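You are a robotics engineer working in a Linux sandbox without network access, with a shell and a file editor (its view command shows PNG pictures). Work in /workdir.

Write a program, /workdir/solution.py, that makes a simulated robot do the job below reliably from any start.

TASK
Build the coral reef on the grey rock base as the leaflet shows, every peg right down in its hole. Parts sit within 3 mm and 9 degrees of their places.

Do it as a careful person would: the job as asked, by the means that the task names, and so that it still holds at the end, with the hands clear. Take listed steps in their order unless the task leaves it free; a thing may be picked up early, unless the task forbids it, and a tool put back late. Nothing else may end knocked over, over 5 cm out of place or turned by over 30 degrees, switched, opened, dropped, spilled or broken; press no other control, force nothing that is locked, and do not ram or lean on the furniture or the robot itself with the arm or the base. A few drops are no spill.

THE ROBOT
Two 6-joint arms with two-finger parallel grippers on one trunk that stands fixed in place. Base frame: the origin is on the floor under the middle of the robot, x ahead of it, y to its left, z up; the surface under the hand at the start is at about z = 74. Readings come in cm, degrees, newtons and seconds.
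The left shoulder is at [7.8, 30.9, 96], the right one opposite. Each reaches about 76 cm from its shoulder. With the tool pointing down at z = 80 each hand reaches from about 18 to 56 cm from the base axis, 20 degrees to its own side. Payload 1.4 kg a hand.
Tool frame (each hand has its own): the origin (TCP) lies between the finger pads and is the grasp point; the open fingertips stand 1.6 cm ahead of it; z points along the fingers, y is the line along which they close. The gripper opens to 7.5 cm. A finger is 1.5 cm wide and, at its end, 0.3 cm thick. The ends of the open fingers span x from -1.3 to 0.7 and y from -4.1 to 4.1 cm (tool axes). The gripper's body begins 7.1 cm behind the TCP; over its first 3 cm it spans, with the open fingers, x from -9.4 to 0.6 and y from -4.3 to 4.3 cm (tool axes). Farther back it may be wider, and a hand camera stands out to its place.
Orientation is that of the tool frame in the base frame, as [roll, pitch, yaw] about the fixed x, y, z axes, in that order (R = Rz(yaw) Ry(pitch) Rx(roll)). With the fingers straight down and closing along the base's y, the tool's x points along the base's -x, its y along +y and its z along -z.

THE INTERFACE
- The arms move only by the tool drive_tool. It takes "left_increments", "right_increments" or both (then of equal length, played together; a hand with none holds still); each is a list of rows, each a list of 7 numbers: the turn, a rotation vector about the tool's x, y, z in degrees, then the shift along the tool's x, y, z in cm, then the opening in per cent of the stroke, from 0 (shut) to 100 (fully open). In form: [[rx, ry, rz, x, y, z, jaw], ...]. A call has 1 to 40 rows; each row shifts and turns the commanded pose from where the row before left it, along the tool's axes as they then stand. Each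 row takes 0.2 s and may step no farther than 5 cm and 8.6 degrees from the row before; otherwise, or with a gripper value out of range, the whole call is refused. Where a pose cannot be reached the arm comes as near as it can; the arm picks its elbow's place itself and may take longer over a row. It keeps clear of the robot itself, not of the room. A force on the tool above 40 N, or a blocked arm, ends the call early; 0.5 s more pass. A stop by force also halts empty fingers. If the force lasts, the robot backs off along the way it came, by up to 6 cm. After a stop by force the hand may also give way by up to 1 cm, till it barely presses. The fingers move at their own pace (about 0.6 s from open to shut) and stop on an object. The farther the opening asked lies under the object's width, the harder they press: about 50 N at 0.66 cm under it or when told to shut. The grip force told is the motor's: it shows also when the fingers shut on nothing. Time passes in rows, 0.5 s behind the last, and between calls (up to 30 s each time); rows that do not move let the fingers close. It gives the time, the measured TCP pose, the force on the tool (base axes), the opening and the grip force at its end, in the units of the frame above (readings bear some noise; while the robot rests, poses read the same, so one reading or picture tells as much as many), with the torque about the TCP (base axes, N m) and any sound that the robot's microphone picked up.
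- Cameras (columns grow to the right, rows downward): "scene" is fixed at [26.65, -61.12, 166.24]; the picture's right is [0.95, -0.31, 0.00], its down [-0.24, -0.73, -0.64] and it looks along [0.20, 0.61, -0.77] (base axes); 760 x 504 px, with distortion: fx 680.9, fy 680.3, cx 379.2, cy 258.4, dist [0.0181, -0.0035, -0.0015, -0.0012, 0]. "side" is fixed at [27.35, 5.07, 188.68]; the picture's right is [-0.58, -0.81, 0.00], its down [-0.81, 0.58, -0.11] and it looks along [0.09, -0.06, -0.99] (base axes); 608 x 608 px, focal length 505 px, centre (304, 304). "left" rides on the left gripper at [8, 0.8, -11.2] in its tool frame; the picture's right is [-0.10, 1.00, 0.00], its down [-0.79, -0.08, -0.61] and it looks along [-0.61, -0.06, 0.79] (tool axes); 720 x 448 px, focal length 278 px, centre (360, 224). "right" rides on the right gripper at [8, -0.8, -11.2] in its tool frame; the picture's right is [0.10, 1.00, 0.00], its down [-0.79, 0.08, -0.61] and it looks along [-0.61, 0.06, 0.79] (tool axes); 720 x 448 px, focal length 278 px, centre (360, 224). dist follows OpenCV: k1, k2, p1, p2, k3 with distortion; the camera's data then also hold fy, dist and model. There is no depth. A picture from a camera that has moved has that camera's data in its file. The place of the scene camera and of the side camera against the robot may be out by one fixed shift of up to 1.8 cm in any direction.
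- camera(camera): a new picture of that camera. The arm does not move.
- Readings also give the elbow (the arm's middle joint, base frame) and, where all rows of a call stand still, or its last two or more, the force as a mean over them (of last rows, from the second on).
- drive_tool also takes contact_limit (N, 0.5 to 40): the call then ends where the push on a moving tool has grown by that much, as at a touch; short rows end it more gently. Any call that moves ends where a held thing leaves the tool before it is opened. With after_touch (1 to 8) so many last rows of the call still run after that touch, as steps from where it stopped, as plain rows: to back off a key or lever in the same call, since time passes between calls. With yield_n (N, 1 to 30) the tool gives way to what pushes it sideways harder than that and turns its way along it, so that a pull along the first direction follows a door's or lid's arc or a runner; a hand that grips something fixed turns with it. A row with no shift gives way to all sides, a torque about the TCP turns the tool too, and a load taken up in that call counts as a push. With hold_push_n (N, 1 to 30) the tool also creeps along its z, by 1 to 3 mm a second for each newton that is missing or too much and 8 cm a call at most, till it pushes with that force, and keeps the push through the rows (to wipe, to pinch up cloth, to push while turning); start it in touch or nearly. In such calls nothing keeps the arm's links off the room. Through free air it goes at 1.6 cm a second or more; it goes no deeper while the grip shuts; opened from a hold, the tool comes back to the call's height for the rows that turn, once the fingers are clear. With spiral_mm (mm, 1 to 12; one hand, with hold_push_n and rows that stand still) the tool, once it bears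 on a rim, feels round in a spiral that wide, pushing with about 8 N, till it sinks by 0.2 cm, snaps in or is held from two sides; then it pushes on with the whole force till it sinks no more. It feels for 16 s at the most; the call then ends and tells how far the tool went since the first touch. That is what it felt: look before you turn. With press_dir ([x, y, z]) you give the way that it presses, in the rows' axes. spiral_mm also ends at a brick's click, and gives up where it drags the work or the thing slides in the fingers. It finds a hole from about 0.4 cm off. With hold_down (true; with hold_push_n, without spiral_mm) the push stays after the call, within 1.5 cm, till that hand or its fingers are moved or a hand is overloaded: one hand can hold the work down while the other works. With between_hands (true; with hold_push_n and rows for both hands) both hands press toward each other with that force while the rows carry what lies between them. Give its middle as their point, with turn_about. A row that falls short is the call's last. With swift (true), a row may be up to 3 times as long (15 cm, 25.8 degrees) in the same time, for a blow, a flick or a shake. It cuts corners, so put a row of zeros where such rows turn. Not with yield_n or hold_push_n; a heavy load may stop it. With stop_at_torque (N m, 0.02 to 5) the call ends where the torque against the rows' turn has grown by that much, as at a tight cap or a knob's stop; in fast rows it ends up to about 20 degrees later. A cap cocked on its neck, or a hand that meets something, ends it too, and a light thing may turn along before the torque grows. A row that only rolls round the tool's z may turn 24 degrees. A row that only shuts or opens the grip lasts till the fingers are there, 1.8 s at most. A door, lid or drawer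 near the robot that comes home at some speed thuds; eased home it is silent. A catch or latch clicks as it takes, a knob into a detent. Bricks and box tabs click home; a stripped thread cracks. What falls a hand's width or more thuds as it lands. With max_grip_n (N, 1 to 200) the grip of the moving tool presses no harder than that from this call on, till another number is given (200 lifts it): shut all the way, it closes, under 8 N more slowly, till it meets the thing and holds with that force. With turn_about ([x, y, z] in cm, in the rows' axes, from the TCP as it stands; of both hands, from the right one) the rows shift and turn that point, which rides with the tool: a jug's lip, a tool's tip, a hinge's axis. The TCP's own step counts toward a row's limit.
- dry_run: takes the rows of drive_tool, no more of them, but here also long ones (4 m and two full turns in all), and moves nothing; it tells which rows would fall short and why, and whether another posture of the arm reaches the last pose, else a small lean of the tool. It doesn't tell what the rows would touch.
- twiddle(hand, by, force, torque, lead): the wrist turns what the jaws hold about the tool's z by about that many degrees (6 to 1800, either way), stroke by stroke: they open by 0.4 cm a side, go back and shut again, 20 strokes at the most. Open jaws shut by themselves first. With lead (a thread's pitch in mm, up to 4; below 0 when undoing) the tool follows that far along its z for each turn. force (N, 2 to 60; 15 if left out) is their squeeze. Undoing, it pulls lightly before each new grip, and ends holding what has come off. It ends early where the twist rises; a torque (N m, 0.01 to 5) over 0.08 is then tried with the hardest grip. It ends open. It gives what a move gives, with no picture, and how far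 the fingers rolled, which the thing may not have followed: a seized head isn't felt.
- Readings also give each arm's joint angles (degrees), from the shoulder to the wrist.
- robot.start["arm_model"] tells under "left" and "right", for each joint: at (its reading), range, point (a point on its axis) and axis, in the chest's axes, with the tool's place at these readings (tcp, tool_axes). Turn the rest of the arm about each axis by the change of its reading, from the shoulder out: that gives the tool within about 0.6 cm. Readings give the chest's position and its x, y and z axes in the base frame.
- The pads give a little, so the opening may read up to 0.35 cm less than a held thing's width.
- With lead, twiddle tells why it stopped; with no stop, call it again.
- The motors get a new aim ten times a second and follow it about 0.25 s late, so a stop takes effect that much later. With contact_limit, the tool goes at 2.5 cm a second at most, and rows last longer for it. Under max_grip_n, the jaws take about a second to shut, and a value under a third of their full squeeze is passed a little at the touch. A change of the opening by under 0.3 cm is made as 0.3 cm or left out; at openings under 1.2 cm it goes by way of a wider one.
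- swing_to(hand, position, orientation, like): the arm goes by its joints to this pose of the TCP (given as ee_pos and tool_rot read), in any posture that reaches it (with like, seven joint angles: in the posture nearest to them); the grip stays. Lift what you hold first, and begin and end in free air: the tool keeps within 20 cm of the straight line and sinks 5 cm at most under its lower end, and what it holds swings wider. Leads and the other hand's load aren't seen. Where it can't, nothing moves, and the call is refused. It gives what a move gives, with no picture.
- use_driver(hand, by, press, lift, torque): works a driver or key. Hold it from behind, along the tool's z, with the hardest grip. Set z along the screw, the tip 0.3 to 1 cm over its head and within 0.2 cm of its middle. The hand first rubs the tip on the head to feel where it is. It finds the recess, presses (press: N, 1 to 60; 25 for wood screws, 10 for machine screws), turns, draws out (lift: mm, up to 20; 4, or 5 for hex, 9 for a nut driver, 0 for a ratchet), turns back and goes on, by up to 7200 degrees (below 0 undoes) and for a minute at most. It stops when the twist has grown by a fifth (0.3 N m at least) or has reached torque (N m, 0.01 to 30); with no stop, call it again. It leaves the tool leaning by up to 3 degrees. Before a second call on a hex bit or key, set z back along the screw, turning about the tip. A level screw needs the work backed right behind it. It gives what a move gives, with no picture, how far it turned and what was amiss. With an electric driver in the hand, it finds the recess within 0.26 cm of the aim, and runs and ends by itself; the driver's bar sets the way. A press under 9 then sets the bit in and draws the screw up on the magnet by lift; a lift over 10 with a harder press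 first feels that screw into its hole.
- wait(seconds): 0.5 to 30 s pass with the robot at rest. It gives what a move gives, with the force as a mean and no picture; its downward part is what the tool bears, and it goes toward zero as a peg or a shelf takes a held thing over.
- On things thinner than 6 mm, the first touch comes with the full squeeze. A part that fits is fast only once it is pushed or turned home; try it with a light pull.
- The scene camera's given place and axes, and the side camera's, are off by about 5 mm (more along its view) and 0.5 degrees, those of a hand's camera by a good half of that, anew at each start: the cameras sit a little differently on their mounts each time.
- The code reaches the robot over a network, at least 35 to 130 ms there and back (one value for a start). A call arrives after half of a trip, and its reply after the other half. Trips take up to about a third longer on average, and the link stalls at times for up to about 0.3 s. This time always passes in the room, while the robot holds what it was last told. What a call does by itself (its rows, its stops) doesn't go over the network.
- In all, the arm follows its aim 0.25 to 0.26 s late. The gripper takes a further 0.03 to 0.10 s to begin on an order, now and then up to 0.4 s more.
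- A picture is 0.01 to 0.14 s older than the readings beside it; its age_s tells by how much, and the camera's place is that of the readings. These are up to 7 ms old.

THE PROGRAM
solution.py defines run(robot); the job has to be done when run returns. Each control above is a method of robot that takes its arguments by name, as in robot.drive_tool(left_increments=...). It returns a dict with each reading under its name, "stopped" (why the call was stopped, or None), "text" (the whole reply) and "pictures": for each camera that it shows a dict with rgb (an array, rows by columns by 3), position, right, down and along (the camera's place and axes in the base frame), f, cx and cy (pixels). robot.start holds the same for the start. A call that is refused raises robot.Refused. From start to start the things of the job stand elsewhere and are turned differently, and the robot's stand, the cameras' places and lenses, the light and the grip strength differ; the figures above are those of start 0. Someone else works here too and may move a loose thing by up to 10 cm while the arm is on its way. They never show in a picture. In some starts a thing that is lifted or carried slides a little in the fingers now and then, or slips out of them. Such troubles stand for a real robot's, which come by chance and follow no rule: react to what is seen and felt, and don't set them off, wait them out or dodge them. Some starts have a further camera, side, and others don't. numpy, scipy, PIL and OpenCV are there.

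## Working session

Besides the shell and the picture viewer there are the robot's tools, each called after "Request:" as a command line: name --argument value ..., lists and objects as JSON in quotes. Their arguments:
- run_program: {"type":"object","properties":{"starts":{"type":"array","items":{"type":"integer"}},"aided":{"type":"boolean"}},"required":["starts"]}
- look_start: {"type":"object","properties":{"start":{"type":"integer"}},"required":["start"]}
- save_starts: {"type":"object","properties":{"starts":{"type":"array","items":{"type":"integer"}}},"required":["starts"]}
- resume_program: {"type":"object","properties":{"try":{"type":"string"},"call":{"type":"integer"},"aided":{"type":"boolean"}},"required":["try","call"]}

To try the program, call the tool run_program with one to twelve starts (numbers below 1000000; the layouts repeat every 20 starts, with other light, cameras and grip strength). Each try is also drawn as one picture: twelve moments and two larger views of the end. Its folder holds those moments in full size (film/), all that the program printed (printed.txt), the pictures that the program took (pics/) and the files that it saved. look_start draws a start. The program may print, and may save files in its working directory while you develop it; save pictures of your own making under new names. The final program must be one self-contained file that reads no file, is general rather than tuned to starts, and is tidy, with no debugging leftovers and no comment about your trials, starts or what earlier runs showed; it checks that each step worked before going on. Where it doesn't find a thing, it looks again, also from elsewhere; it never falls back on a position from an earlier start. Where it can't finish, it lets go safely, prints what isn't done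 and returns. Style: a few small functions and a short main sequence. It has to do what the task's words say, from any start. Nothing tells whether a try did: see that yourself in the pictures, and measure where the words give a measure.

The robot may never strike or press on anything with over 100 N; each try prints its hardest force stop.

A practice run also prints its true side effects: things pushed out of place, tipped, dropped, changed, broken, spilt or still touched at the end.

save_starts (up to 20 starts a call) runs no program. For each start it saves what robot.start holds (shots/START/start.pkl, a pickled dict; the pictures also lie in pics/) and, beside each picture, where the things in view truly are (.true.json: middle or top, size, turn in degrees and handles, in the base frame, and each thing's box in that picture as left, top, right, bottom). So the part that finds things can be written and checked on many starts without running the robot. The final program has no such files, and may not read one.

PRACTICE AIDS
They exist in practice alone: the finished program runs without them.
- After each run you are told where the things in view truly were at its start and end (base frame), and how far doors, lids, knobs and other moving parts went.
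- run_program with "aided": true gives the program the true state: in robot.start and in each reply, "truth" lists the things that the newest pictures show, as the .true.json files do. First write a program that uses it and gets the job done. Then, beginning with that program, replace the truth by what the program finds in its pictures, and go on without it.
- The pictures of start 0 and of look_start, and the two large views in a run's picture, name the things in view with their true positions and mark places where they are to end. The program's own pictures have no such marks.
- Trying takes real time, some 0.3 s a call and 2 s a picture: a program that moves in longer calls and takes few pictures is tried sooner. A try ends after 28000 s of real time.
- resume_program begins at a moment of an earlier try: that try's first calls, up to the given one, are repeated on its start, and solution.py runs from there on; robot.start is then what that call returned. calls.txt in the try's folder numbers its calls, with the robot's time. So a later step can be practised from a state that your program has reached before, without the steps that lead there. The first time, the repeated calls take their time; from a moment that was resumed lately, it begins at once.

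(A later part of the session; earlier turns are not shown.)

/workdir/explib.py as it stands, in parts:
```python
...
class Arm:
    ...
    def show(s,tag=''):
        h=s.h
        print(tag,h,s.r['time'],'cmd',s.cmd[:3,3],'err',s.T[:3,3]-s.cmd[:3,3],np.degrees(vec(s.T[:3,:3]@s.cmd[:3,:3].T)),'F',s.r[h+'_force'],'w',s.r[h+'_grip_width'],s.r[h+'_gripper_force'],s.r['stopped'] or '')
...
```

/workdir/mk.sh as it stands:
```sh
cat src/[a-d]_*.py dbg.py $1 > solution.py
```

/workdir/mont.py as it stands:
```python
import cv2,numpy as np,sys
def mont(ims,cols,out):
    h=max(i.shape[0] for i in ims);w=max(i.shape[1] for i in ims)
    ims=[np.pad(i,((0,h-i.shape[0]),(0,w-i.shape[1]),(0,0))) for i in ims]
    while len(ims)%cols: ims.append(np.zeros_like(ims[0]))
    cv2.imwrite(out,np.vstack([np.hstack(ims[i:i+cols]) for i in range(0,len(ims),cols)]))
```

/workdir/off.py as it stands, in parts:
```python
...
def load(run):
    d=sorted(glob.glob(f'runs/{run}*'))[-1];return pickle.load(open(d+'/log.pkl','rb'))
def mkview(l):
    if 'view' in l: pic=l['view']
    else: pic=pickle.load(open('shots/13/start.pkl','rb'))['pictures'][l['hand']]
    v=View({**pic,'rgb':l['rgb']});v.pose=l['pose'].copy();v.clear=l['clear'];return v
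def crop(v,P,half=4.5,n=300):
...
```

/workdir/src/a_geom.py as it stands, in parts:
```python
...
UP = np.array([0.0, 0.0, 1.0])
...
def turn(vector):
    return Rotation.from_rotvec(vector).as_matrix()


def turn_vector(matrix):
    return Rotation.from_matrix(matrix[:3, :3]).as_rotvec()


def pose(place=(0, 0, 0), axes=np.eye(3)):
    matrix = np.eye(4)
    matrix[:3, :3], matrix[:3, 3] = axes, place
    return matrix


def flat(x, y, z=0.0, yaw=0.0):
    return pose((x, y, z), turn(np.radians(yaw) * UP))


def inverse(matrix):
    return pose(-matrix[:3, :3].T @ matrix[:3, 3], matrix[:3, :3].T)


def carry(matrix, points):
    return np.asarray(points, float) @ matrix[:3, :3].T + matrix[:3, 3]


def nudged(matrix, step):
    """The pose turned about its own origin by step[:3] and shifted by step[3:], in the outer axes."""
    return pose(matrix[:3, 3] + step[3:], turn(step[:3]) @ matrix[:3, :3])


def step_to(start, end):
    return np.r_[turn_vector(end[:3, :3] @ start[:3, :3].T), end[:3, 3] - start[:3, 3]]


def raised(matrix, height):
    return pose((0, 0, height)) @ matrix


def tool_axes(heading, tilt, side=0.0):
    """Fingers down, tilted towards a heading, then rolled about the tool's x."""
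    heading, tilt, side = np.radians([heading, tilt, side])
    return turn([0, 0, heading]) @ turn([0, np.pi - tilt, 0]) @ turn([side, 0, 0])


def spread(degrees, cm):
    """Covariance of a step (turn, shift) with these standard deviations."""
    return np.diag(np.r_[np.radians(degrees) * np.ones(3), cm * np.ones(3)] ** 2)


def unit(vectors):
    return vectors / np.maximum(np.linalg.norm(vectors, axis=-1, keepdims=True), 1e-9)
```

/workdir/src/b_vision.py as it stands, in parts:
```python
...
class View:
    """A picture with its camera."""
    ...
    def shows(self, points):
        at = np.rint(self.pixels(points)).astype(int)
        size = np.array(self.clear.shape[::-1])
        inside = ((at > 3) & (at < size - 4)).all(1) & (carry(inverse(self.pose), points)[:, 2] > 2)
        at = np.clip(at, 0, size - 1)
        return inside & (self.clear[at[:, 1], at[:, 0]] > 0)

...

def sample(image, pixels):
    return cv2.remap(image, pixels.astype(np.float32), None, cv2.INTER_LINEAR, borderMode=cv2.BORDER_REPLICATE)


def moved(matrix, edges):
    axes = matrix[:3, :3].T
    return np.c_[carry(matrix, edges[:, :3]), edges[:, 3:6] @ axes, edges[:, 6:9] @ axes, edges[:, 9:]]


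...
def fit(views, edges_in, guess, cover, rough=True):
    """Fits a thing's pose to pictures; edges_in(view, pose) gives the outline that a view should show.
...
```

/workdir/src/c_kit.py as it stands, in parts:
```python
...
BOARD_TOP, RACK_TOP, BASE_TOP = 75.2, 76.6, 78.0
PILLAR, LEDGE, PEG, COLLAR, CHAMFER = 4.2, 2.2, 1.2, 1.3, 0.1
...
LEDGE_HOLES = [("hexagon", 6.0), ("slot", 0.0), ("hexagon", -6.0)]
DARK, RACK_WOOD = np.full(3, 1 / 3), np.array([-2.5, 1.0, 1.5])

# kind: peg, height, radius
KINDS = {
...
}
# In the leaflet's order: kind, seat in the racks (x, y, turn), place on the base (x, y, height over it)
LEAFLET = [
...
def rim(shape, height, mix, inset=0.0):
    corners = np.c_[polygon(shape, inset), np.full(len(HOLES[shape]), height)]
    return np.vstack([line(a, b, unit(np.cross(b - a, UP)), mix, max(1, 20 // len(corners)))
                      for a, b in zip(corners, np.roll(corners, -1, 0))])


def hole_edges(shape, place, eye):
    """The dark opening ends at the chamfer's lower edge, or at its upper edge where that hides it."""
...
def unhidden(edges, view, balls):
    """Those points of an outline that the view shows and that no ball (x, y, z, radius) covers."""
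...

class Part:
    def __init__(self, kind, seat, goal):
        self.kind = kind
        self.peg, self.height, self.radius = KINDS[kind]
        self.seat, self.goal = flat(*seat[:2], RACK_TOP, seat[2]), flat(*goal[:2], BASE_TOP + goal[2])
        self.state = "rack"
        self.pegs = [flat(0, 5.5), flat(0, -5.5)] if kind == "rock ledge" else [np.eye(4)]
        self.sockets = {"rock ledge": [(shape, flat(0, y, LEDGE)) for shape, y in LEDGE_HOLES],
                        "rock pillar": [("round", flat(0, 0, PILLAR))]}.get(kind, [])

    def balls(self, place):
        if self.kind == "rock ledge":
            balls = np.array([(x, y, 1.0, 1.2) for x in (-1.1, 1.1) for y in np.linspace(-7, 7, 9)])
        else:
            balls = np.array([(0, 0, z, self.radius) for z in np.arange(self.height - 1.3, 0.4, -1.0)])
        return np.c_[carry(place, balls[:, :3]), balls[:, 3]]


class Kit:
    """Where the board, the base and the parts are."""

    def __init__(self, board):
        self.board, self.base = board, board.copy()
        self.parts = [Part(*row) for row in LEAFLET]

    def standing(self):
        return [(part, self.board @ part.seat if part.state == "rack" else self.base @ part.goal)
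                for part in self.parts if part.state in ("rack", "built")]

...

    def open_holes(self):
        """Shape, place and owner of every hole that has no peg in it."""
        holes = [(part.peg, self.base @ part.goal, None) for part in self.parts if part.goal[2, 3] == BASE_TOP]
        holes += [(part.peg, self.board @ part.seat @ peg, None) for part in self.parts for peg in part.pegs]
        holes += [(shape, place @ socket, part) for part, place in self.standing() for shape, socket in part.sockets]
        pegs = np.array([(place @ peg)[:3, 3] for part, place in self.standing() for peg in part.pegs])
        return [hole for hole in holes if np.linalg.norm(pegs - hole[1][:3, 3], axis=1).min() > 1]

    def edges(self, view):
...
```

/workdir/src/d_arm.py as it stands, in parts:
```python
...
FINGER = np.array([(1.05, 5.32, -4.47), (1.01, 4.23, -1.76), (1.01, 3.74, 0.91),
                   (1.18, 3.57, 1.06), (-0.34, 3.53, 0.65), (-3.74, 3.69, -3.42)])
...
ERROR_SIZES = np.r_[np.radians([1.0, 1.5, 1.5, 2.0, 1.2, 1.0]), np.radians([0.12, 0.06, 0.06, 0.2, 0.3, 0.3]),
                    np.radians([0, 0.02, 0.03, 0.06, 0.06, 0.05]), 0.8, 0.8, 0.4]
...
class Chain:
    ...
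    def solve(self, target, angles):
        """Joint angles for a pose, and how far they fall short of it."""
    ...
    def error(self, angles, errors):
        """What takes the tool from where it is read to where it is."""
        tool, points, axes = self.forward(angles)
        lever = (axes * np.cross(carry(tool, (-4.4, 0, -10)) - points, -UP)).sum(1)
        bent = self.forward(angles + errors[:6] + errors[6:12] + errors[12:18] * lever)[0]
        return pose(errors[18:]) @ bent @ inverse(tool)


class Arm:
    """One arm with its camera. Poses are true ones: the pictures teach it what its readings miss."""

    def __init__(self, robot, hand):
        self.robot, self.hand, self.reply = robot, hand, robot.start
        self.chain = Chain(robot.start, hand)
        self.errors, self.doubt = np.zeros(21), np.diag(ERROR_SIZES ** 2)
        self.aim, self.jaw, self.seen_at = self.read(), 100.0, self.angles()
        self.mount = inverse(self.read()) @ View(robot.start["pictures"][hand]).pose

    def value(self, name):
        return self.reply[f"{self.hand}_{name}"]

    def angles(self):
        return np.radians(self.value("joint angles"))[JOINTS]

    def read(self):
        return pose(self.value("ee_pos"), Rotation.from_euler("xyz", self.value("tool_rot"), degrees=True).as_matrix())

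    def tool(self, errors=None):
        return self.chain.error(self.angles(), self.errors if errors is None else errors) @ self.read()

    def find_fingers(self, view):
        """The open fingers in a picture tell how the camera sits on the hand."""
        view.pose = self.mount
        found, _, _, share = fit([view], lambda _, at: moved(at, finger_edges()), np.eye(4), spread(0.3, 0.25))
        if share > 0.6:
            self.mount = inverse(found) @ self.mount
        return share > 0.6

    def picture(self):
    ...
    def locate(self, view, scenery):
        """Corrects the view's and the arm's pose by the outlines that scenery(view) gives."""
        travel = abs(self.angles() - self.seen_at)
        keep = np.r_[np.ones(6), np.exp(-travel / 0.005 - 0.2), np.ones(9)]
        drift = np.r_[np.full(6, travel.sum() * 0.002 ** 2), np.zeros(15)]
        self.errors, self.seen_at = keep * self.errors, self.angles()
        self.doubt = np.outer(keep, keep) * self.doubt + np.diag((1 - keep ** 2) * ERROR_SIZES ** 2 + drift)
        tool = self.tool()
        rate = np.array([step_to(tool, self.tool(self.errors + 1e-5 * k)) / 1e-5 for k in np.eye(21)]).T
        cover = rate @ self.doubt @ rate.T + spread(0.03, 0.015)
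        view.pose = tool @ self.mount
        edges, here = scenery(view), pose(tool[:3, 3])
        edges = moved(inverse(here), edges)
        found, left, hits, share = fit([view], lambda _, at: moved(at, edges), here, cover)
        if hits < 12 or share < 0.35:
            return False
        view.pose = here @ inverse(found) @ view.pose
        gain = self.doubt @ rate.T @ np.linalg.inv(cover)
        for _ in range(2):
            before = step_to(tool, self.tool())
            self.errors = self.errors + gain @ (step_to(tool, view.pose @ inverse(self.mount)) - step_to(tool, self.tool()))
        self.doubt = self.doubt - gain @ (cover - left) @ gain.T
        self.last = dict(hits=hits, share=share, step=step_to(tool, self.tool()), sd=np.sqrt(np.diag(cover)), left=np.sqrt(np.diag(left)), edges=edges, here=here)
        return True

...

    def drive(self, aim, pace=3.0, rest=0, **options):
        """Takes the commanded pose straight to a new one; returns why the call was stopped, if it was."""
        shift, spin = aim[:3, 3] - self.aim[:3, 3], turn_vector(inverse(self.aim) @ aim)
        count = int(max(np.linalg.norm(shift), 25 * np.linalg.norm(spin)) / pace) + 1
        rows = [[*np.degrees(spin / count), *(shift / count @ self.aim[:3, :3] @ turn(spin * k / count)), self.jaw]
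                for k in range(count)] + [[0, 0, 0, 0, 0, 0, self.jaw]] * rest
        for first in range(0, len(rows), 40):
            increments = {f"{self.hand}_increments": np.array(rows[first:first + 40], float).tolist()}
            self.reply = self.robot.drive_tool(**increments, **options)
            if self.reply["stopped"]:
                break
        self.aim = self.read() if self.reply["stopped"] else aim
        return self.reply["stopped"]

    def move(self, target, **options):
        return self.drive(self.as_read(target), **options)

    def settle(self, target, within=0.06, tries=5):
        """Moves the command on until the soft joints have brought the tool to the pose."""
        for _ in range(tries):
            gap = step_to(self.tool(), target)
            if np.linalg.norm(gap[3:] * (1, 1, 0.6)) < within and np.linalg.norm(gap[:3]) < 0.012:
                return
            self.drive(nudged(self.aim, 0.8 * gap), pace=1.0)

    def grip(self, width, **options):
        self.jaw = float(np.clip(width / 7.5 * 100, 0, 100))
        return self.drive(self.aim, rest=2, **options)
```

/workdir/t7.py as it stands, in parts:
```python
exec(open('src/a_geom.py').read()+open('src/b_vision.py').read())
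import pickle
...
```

View /workdir/v/a.png

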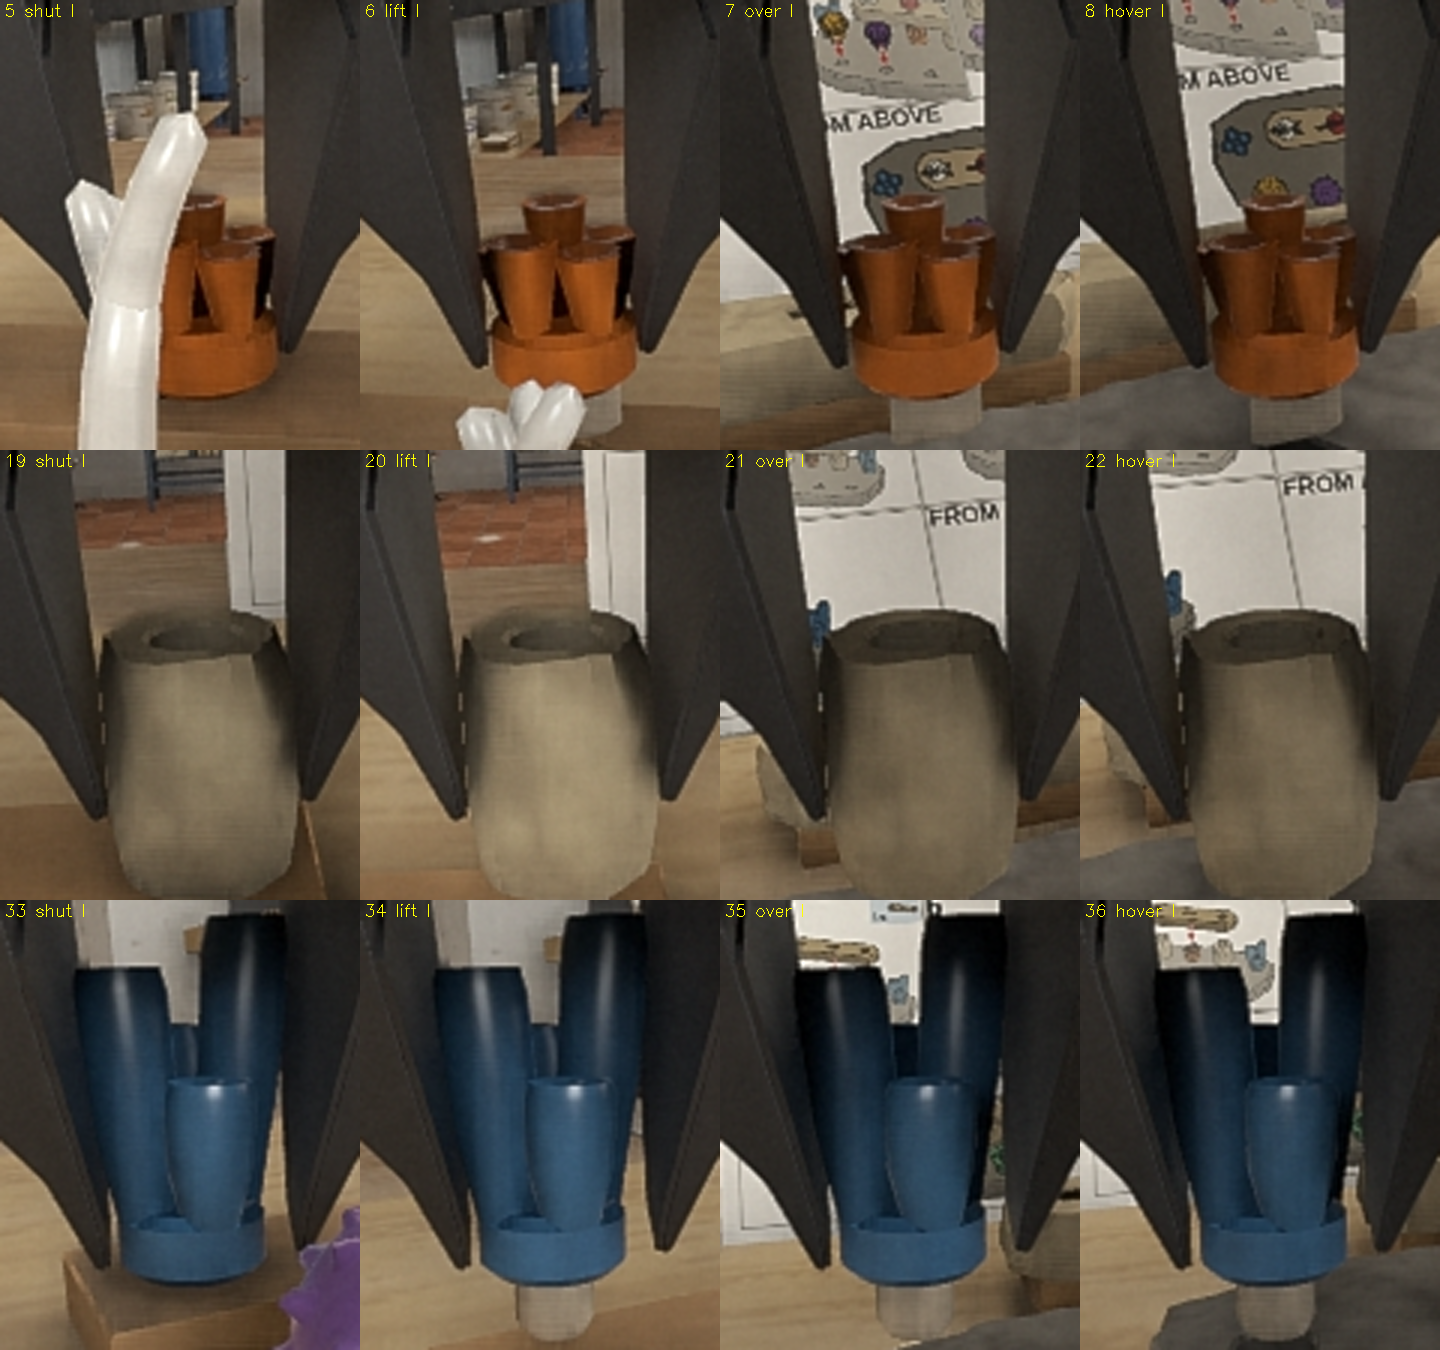

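```bash
cd /workdir && python3 - <<'EOF'
import re
s=open('src/c_kit.py').read()
a=s.index('# kind: peg, height, radius');b=s.index("# In the leaflet's order")
s=s[:a]+'''# kind: peg, height, half depth, half width, height of the fingertips' grip, headings of the hand that suit it
ANY, EDGEWISE = range(-90, 91, 15), (-105, -90, -75, 75, 90, 105)
KINDS = {
    "cup coral": ("triangle", 3.2, 1.4, 1.4, 1.05, ANY),
    "rock pillar": ("square", PILLAR, 1.8, 1.8, 1.5, ANY),
    "tube sponge": ("round", 6.0, 1.7, 1.8, 1.05, ANY),
    "rock ledge": ("round", LEDGE, 2.2, 8.4, 1.3, (-90, 90)),
    "sea fan": ("slot", 6.2, 0.6, 2.6, 1.05, EDGEWISE),
    "staghorn coral": ("hexagon", 6.2, 1.2, 1.9, 1.05, EDGEWISE),
    "sea urchin": ("hexagon", 3.4, 1.9, 1.9, 1.3, ANY),
    "brain coral": ("square", 3.9, 1.9, 1.9, 1.5, ANY),
    "plate coral": ("slot", 4.0, 1.8, 1.9, 1.3, ANY),
    "sea anemone": ("triangle", 3.7, 1.8, 1.8, 1.3, ANY),
}
'''+s[b:]
a=s.index('class Part:');b=s.index('class Kit:')
s=s[:a]+'''class Part:
    def __init__(self, kind, seat, goal):
        self.kind = kind
        self.peg, self.height, self.depth, self.width, self.grip_height, self.headings = KINDS[kind]
        self.seat, self.goal = flat(*seat[:2], RACK_TOP, seat[2]), flat(*goal[:2], BASE_TOP + goal[2])
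        self.state = "rack"
        self.pegs = [flat(0, 5.5), flat(0, -5.5)] if kind == "rock ledge" else [np.eye(4)]
        self.sockets = {"rock ledge": [(shape, flat(0, y, LEDGE)) for shape, y in LEDGE_HOLES],
                        "rock pillar": [("round", flat(0, 0, PILLAR))]}.get(kind, [])
        if kind == "rock ledge":
            self.shape = np.array([(x, y, 1.0, 1.2) for x in (-1.0, 1.0) for y in np.linspace(-7, 7, 11)])
        else:
            spare, radius = self.width - self.depth, self.depth
            self.shape = np.array([(0, 0, 0.3, COLLAR)] + [
                (0, y * min(1, z / 4), z, radius) for z in np.arange(self.height - 0.7 * radius, 1.2, -0.6 * radius)
                for y in np.linspace(-spare, spare, 1 + 2 * int(spare / radius + 0.6))[:None if spare > 0.5 else 1]])

    def balls(self, place):
        return np.c_[carry(place, self.shape[:, :3]), self.shape[:, 3]]

    def grasp(self, heading, tilt, side):
        """The tool's pose on the part, and how wide the fingers open for it."""
        axes = tool_axes(heading, tilt, side)
        width = 2 * np.hypot(max(self.depth, COLLAR) * axes[0, 1], self.width * axes[1, 1])
        return pose(self.grip_height * UP - axes[:, 2], axes), width + 1.8


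'''+s[b:]
s=s.replace('''    def open_holes(self):''','''    def floor(self, points):
        on_base = (abs(carry(inverse(self.base), points)[:, :2]) < (8.3, 15.3)).all(1)
        return np.where(on_base, BASE_TOP, RACK_TOP)

    def open_holes(self):''')
open('src/c_kit.py','w').write(s)

s=open('src/d_arm.py').read()
s=s.replace('''        self.errors, self.doubt = np.zeros(21), np.diag(ERROR_SIZES ** 2)
        self.aim, self.jaw, self.seen_at = self.read(), 100.0, self.angles()
        self.mount = inverse(self.read()) @ View(robot.start["pictures"][hand]).pose
''','''        self.errors, self.doubt = np.zeros(21), np.diag(ERROR_SIZES ** 2)
        self.note(robot.start)
        self.aim, self.jaw, self.seen_at = self.reading, 100.0, self.angles()
        self.mount = self.told_mount = inverse(self.reading) @ View(robot.start["pictures"][hand]).pose
        self.part, self.held = None, None

    def note(self, reply):
        self.reply = reply
        axes = Rotation.from_euler("xyz", self.value("tool_rot"), degrees=True).as_matrix()
        self.reading = pose(self.value("ee_pos"), axes)
''').replace('self.robot, self.hand, self.reply = robot, hand, robot.start','self.robot, self.hand = robot, hand')
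a=s.index('    def read(self):');b=s.index('    def tool(self')
s=s[:a]+s[b:]
s=s.replace('self.read()','self.reading')
s=s.replace('''        view.pose = self.mount
        finger = FINGER''','''        self.reading, view.pose = view.pose @ inverse(self.told_mount), self.mount
        finger = FINGER''')
s=s.replace("            before = step_to(tool, self.tool())\n","")
a=s.index('    def drive(self');b=s.index('    def move(self')
s=s[:a]+'''    def drive(self, aim, pace=3.0, rest=1, **options):
        """Eases the commanded pose straight to a new one; returns why the call was stopped, if it was."""
        shift, spin = aim[:3, 3] - self.aim[:3, 3], turn_vector(inverse(self.aim) @ aim)
        count = int(max(np.linalg.norm(shift), 33 * np.linalg.norm(spin)) / pace) + 1
        done = np.sin(np.linspace(0, np.pi / 2, count + 1)) ** 2
        rows = [[*np.degrees(spin * share), *(share * shift @ self.aim[:3, :3] @ turn(spin * before)), self.jaw]
                for before, share in zip(done, np.diff(done))] + [[0, 0, 0, 0, 0, 0, self.jaw]] * rest
        for first in range(0, len(rows), 40):
            increments = {f"{self.hand}_increments": np.array(rows[first:first + 40], float).tolist()}
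            self.note(self.robot.drive_tool(**increments, **options))
            if self.reply["stopped"]:
                break
        self.aim = self.reading if self.reply["stopped"] else aim
        return self.reply["stopped"]

'''+s[b:]
open('src/d_arm.py','w').write(s)
EOF
cat > src/e_plan.py <<'EOF'
# ---------------------------------------------------------------- choosing grips and ways

def hand_balls(width):
    """The fingers, the body and the camera on its stalk as balls in the tool frame."""
    balls = [(x, side * (width / 2 + radius), z, radius) for side in (-1, 1)
             for z, radius in ((1.3, 0.3), (0.3, 0.3), (-0.8, 0.35), (-2, 0.5), (-3.2, 0.7), (-4.5, 0.9), (-6, 0.9))
             for x in np.linspace(0.7 - radius, -0.5 - 0.75 * (1.3 - z) + radius, 4)]
    balls += [(x, y, -8.6, 1.5) for x in (-0.9, -3.2, -5.6, -7.9) for y in (-4, -2, 0, 2, 4)]
    balls += [(-4.4, 0, z, 3.5) for z in (-12, -16, -20)]
    return np.array(balls + [(x, 0, -12.5, 0.9) for x in (0, 2, 4, 6)] + [(8.6, 0, -12, 2.0)])


def clearance(kit, tool, balls, without=None):
    """The narrowest gap between balls that ride on the tool and the parts around."""
    others, at = kit.balls(without), carry(tool, balls[:, :3])
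    gaps = np.linalg.norm(at[:, None] - others[:, :3], axis=2) - balls[:, 3:] - others[:, 3]
    tips = balls[:, 2] > -3
    return min(gaps.min(), (at[:, 2] - balls[:, 3] - kit.floor(at))[~tips].min())


def comfort(arm, poses):
    """How many degrees the joints stay clear of their stops and the elbow of being straight."""
    worst, angles = np.inf, np.radians([0, 30, 80, 40, 90, 0])
    for target in poses:
        angles, short = arm.chain.solve(arm.chain.unbend(target, angles, arm.errors), angles)
        room = np.degrees([*(angles - arm.chain.limits[:, 0]), *(arm.chain.limits[:, 1] - angles)])
        worst = min(worst, room.min(), room[2] - 22, np.inf if short < 0.02 else -99)
        if worst < 0:
            break
    return worst


def outlook(kit, part, place, camera):
    """A mark from 0 to 1 for what a camera sees of the kit and of the part's foot."""
    view = Sight(camera)
    foot = moved(place, rim("round", 0, DARK, -0.6))
    return min(len(kit.edges(view)), 100) / 200 + len(unhidden(foot, view, kit.balls(part))) / len(foot) / 2


def grips(arms, kit, part, start, end):
    """Ways to take a part from one pose to another as (mark, arm, grasp, opening), the best first."""
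    ways = []
    for heading in part.headings:
        for tilt in range(10, 46, 5):
            for side in range(-18, 19, 3) if len(part.pegs) > 1 else [0]:
                grasp, opening = part.grasp(heading, tilt, side)
                gap = min(clearance(kit, place @ grasp, hand_balls(opening), part) for place in (start, end))
                if gap > 0.3:
                    mark = 2 * min(gap, 1.5) - ((tilt - 25) / 15) ** 2 - abs(side) / 2
                    ways += [(mark, arm, grasp, opening, (heading, tilt, side, gap)) for arm in arms]
    found = []
    for mark, arm, grasp, opening, info in sorted(ways, key=lambda way: -way[0]):
        if found and mark + 7 < max(way[0] for way in found):
            break
        room = comfort(arm, [raised(place @ grasp, height) for place in (start, end) for height in (0, 8)])
        if room > 0:
            seen = sum(outlook(kit, part, place, place @ grasp @ arm.mount) for place in (start, end))
            found.append((mark + 3 * min(room / 25, 1) + 2 * seen, arm, grasp, opening, (*info, room, seen)))
    return sorted(found, key=lambda way: -way[0])
EOF
python3 - <<'EOF'
import os;os.chdir('/workdir')
s=open('src/d_arm.py').read()
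s=s.replace('''        return pose(errors[18:]) @ bent @ inverse(tool)
''','''        return pose(errors[18:]) @ bent @ inverse(tool)

    def unbend(self, target, angles, errors):
        return inverse(self.error(angles, errors)) @ target
''')
open('src/d_arm.py','w').write(s)
s=open('src/b_vision.py').read()
s=s.replace('''def sample(image''','''def Sight(camera):
    """What a hand camera at this pose would show."""
    right, down, along, position = camera[:3].T
    view = View(dict(rgb=np.zeros((448, 720, 1)), position=position, right=right, down=down, along=along,
                     f=278, cx=360, cy=224))
    view.clear[215:, 150:570] = 0
    return view


def sample(image''')
open('src/b_vision.py','w').write(s)
EOF
sed -i 's/\[a-d\]/[a-z]/' off.py mk.sh
cat > t10.py <<'EOF'
exec(open('off.py').read())
st=pickle.load(open('shots/13/start.pkl','rb'))
class R:start=st
arms=[Arm(R,h) for h in('left','right')]
kit=Kit(flat(50.8,13))
for p in kit.parts:
    t=time.time();g=grips(arms,kit,p,kit.board@p.seat,kit.base@p.goal)
    print(p.kind,len(g),'%.1fs'%(time.time()-t))
    for m,a,_,o,i in g[:4]: print('    %.2f'%m,a.hand,'%.1f'%o,np.array(i))
    p.state='built'
EOF
python3 t10.py
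```

```text
cup coral 22 0.8s
    9.57 left 4.6 [30.   25.    0.    2.22 31.52  1.78]
    9.44 left 4.6 [15.   25.    0.    1.69 39.15  1.72]
    9.41 left 4.6 [15.   20.    0.    1.63 30.38  1.76]
    9.40 left 4.6 [-30.    20.     0.     1.56  35.53   1.75]
rock pillar 5 0.3s
    10.00 left 5.4 [-45.    25.     0.     1.76  42.21   2.  ]
    9.36 left 5.4 [-75.    25.     0.     2.81  26.26   1.68]
    8.42 left 5.4 [60.   25.    0.    1.95 17.44  1.67]
    8.10 left 5.4 [-90.    25.     0.     2.32  14.87   1.66]
rock pillar 17 1.2s
    7.10 left 5.4 [ 0.   40.    0.    0.8  31.53  1.75]
    7.03 right 5.4 [30.   40.    0.    1.24 31.36  1.27]
    7.03 left 5.4 [15.   40.    0.    0.85 25.44  1.67]
    6.89 right 5.4 [45.   40.    0.    0.74 31.55  1.7 ]
tube sponge 23 0.8s
    9.21 left 5.4 [-30.    30.     0.     1.72  26.41   1.66]
    9.17 left 5.3 [60.   20.    0.    1.7  24.49  1.67]
    9.13 left 5.4 [-30.    25.     0.     1.54  21.98   1.75]
    8.89 left 5.4 [-15.    25.     0.     1.14  32.64   1.8 ]
tube sponge 11 0.6s
    9.23 right 5.4 [30.   30.    0.    1.56 31.35  1.67]
    9.18 right 5.3 [45.   30.    0.    2.27 30.3   1.65]
    8.94 right 5.4 [30.   35.    0.    1.9  43.47  1.69]
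    8.90 right 5.3 [45.   35.    0.    2.16 42.44  1.67]
rock ledge 5 2.5s
    -1.76 left 7.2 [-90.    40.   -18.     2.08  16.65   1.62]
    -1.98 left 6.9 [-90.    35.   -18.     2.29  10.16   1.62]
    -2.09 left 7.0 [-90.    45.   -15.     1.72   8.39   1.59]
    -2.16 left 7.4 [-90.    45.   -18.     1.84  21.82   1.5 ]
sea fan 3 0.5s
    7.87 left 4.6 [-75.    35.     0.     0.89  24.82   1.78]
    5.46 left 4.6 [-75.    30.     0.     0.89   2.08   1.77]
    4.28 left 4.4 [-90.    35.     0.     0.83   4.75   1.25]
staghorn coral 7 0.6s
    7.21 left 4.5 [-75.    35.     0.     0.78  21.29   1.77]
    7.08 left 4.5 [-75.    30.     0.     0.78  16.65   1.81]
    7.03 left 4.5 [-75.    40.     0.     0.78  25.67   1.73]
    6.48 left 4.5 [-75.    25.     0.     0.79  11.53   1.76]
staghorn coral 2 0.6s
    4.94 right 4.5 [75.   45.    0.    0.79  9.97  1.97]
    2.99 left 4.5 [-75.    45.     0.     0.34   7.56   1.59]
sea urchin 10 0.4s
    9.80 left 5.6 [ 0.   25.    0.    2.17 48.17  1.9 ]
    9.64 left 5.6 [ 0.   30.    0.    3.24 54.01  1.88]
    9.56 left 5.6 [-15.    30.     0.     2.33  44.29   1.83]
    9.54 left 5.6 [30.   30.    0.    2.07 48.98  1.82]
brain coral 7 0.3s
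    9.02 left 5.6 [-30.    25.     0.     1.09  54.57   1.93]
    9.01 left 5.6 [-30.    30.     0.     1.15  57.25   1.92]
    8.86 left 5.6 [-45.    30.     0.     1.29  52.87   1.7 ]
    8.84 left 5.6 [-45.    35.     0.     1.5   57.3    1.64]
sea anemone 8 0.3s
    9.51 left 5.4 [30.   30.    0.    1.35 24.53  1.98]
    9.41 right 5.4 [30.   30.    0.    1.35 28.2   1.91]
    9.33 right 5.4 [60.   30.    0.    1.48 28.04  1.74]
    9.10 right 5.4 [45.   35.    0.    1.91 42.55  1.77]
plate coral 14 0.5s
    8.73 right 5.6 [30.   30.    0.    1.23 47.85  1.69]
    8.62 right 5.6 [30.   35.    0.    1.29 55.47  1.75]
    8.60 right 5.5 [45.   35.    0.    1.54 55.21  1.52]
    8.59 right 5.6 [30.   25.    0.    1.17 36.91  1.62]
```

```bash
cd /workdir && python3 - <<'EOF'
s=open('src/c_kit.py').read()
s=s.replace('1.3, (-90, 90)),','1.0, (-90, -85, -80, 80, 85, 90)),')
s=s.replace('''        width = 2 * np.hypot(max(self.depth, COLLAR) * axes[0, 1], self.width * axes[1, 1])
''','''        width = 2 * np.hypot(max(self.depth, COLLAR) * axes[0, 1], min(self.width, 2.6) * axes[1, 1])
''')
open('src/c_kit.py','w').write(s)
s=open('src/e_plan.py').read()
s=s.replace('''                    mark = 2 * min(gap, 1.5) - ((tilt - 25) / 15) ** 2 - abs(side) / 2
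''','''                    askew = np.degrees(np.arccos(min(1, abs(grasp[0, 1])))) if len(part.pegs) > 1 else 0
                    mark = 2 * min(gap, 1.5) - ((tilt - 25) / 15) ** 2 - askew / 2
''').replace("(heading, tilt, side, gap)","(heading, tilt, side, gap, askew)")
s+='''

def travel(arm, kit, target):
    """Takes the hand and its load to a pose: up, across above everything on the way, and down."""
    start, balls = arm.tool(), hand_balls(max(arm.value("grip_width"), arm.jaw * 0.075))
    if arm.part:
        pegs = [(*carry(arm.held @ peg, (0, 0, -0.5)), 0.9) for peg in arm.part.pegs]
        balls = np.vstack([balls, arm.part.balls(arm.held), pegs])
    for level in np.arange(min(start[2, 3], target[2, 3]), 110):
        first, last = (raised(end, max(0, level - end[2, 3])) for end in (start, target))
        way = [nudged(first, share * step_to(first, last)) for share in np.linspace(0, 1, 16)]
        if min(clearance(kit, tool, balls, floor_too=True) for tool in way) > 1.8:
            break
    stops = [first] * (first[2, 3] > start[2, 3] + 0.3) + [last] * (last[2, 3] > target[2, 3] + 0.3) + [target]
    for stop in stops:
        if why := arm.move(stop, rest=2 if stop is target else 0):
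            return why
'''
s=s.replace("def clearance(kit, tool, balls, without=None):","def clearance(kit, tool, balls, without=None, floor_too=False):").replace("tips = balls[:, 2] > -3","tips = (balls[:, 2] > -3) & (not floor_too)")
s=s.replace("[first] * (first[2, 3] > start[2, 3] + 0.3) + [last] * (last[2, 3] > target[2, 3] + 0.3)","[first] * int(first[2, 3] > start[2, 3] + 0.3) + [last] * int(last[2, 3] > target[2, 3] + 0.3)")
open('src/e_plan.py','w').write(s)
EOF
python3 t10.py | grep -A4 ledge
cat > dbg.py <<'EOF'
import pickle,time
np.set_printoptions(precision=2,suppress=True,linewidth=220)
LOG=[];TRUTH=[None]
def deg(s): return np.r_[np.degrees(s[:3]),s[3:]]
class Spy:
    def __init__(s,robot): s.r=robot;s.start=robot.start;s.Refused=robot.Refused;s.calls=0
    def __getattr__(s,n):
        f=getattr(s.r,n)
        def g(**k):
            r=f(**k);s.calls+=1
            if r.get('truth') and n=='camera': TRUTH[0]=r['truth']
            if r.get('stopped'): print('  STOP',s.calls,n,r['stopped'],'|',r['text'][:200].replace('\n',' '))
            elif 'ound' in r.get('text','') or 'hear' in r.get('text',''): print('  TEXT',s.calls,[l for l in r['text'].split('\n') if 'ound' in l or 'hear' in l])
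            return r
        return g
def keep(tag,arm,view,kit,**kw):
    LOG.append(dict(tag=tag,hand=arm.hand,rgb=view.rgb,pose=view.pose.copy(),clear=np.packbits(view.clear),focal=view.focal,centre=view.centre,tool=arm.tool(),read=arm.reading,aim=arm.aim.copy(),mount=arm.mount,q=arm.angles(),width=arm.value('grip_width'),force=arm.value('force'),time=arm.reply['time'],
        held=arm.held,part=kit.parts.index(arm.part) if arm.part else None,states=[p.state for p in kit.parts],board=kit.board.copy(),base=kit.base.copy(),truth=TRUTH[0],call=arm.robot.calls,**kw))
def save(): pickle.dump(LOG,open('log.pkl','wb'))
def truth(part,est):
    c=[t for t in TRUTH[0] or [] if t['name']==part.kind]
    if not c: return 'no truth'
    mid=carry(est,[0,0,(part.height-1.2)/2])
    t=min(c,key=lambda t:np.linalg.norm(np.array(t['centre'])-mid))
    return f"true-est {np.array(t['centre'])-mid} yaw {t['yaw']+90-np.degrees(np.arctan2(est[1,0],est[0,0])):.1f} tilt {t['tilt']} (est {np.degrees(np.arccos(min(1,est[2,2]))):.1f})"
def state(tag,arm,ref=None):
    print('  ',tag,arm.robot.calls,'F',arm.value('force'),'w',arm.value('grip_width'),'aim-read',(arm.aim-arm.reading)[:3,3],'' if ref is None else f'off {deg(step_to(ref,arm.tool()))}')
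def look(arm,kit,tag='',**kw):
    v=arm.picture();ok=arm.locate(v,kit.edges);z=getattr(arm,'last',dict(hits=0,share=0,step=np.zeros(6)))
    print('   look',len(LOG),tag,arm.hand[0],ok,z['hits'],'%.2f'%z['share'],'innov',deg(z['step']),truth(arm.part,arm.tool()@arm.held) if arm.part else '')
    keep(tag,arm,v,kit,**kw);return v
EOF
cat > exp6.py <<'EOF'
PARK={'left':pose((33,42,98),tool_axes(0,10)),'right':pose((33,-42,98),tool_axes(0,10))}
def lower(arm,target,heights):
    for h in heights:
        gap=step_to(arm.tool(),raised(target,h))
        if why:=arm.drive(nudged(arm.aim,gap*[.6,.6,.6,.8,.8,.8]),pace=.5): return why
def pick(arm,kit,part,grasp,opening):
    T=kit.board@part.seat@grasp;arm.jaw=opening/.075
    travel(arm,kit,raised(T,part.height+2));look(arm,kit,'above')
    arm.move(raised(T,2.0),pace=1.5,rest=2);look(arm,kit,'pre')
    lower(arm,T,(1.2,.5,0,0));look(arm,kit,'at');state('at',arm,T)
    arm.settle(T,within=.1,tries=3)
    ledge=len(part.pegs)>1
    arm.grip(0,max_grip_n=8 if ledge else 200)
    if ledge: arm.grip(0)
    look(arm,kit,'shut');state('shut',arm,T)
    arm.part,arm.held,part.state=part,inverse(arm.tool())@kit.board@part.seat,'held'
    up=arm.aim.copy()
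    for h in (.8,1.6,3.0):
        arm.drive(raised(up,h),pace=.4)
        if ledge: state('lift',arm,T);look(arm,kit,'lift')
    state('lift',arm,T);look(arm,kit,'lift')
    if ledge:
        arm.grip(0,max_grip_n=200);arm.grip(0);state('hard',arm,T);look(arm,kit,'hard')
        y=arm.held[:3,0];w=np.cross(y,[0,np.sign(y[1]),0]);c=carry(arm.held,(0,0,1.2))
        arm.held=pose(c)@pose(axes=turn(unit(w)*np.arcsin(np.linalg.norm(w))))@pose(-c)@arm.held
        v=look(arm,kit,'snap')
        f,left,hits,share=fit([v],lambda v,at:(lambda e:e[v.shows(e[:,:3])])(np.vstack([hole_edges(s,at@k,v.pose[:3,3]) for s,k in part.sockets])),arm.tool()@arm.held,spread(5,.3))
        print('   ledge fit',hits,share,deg(step_to(arm.tool()@arm.held,f)),deg(np.sqrt(np.diag(left))),truth(part,f))
        if share>.6: arm.held=inverse(arm.tool())@f
def place(arm,kit,part,opening):
    G=kit.base@part.goal@inverse(arm.held)
    travel(arm,kit,raised(G,4.0));look(arm,kit,'over')
    lower(arm,G,(3.0,2.4,1.9));look(arm,kit,'hover')
    lower(arm,G,(1.65,1.4));state('hover',arm,G)
    H=[]
    for k in range(14):
        gap=step_to(arm.tool(),G);H.append(-gap[5])
        if len(H)>3 and H[-4]-H[-1]<.15: break
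        arm.drive(nudged(arm.aim,gap*[0,0,0,.6,.6,0]*(H[-1]>.8)+[0,0,0,0,0,-.3]),pace=.3)
    print('   down',np.array(H));state('down',arm,G);look(arm,kit,'down')
    arm.drive(raised(arm.aim,.6),pace=.3);state('relax',arm,G)
    arm.grip(opening,max_grip_n=200);state('open',arm,G)
    arm.part=None;part.state='built';look(arm,kit,'open');print('   END',part.kind,truth(part,kit.base@part.goal))
    arm.drive(raised(arm.aim,part.height+2),pace=1.5)
def run(robot):
    robot=Spy(robot)
    b=[t for t in robot.start['truth'] if t['name']=='rock base'][0]
    kit=Kit(flat(*b['centre'][:2],0,b['yaw']+90));arms=L,R=Arm(robot,'left'),Arm(robot,'right')
    try:
        for a in arms: print(a.find_fingers(View(robot.start['pictures'][a.hand])))
        R.move(pose((47,-14,92),tool_axes(30,25)),rest=2);look(R,kit);R.move(PARK['right'])
        L.move(pose((52,26,92),tool_axes(-10,20)),rest=2);look(L,kit)
        last=L
        for p in kit.parts:
            m,arm,grasp,opening,info=grips(arms,kit,p,kit.board@p.seat,kit.base@p.goal)[0]
            print(p.kind,arm.hand,np.array(info),'t',last.reply['time'],'call',robot.calls)
            if arm is not last: travel(last,kit,PARK[last.hand]);last=arm
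            pick(arm,kit,p,grasp,opening);place(arm,kit,p,opening)
        travel(last,kit,PARK[last.hand])
    finally: save()
EOF
sed -i "s/v=View({\*\*pic,'rgb':l\['rgb'\]});v.pose=l\['pose'\].copy();v.clear=l\['clear'\];return v/v=View({**pic,'rgb':l['rgb']});v.pose=l['pose'].copy();v.clear=l['clear'] if l['clear'].ndim==2 else np.unpackbits(l['clear']).reshape(l['rgb'].shape[:2])\n    if 'focal' in l: v.focal,v.centre=l['focal'],l['centre']\n    return v/" off.py
sh mk.sh exp6.py; python3 -c "import solution"
```

```text
rock ledge 14 8.4s
    -1.74 left 6.1 [-90.    40.   -18.     1.88  18.    17.32   1.59]
    -1.94 left 6.1 [-90.    35.   -18.     1.84  18.    11.06   1.59]
    -2.10 left 6.1 [-90.    45.   -18.     1.66  18.    22.35   1.5 ]
    -2.16 left 6.2 [-90.    45.   -15.     1.53  15.     9.29   1.5 ]
```

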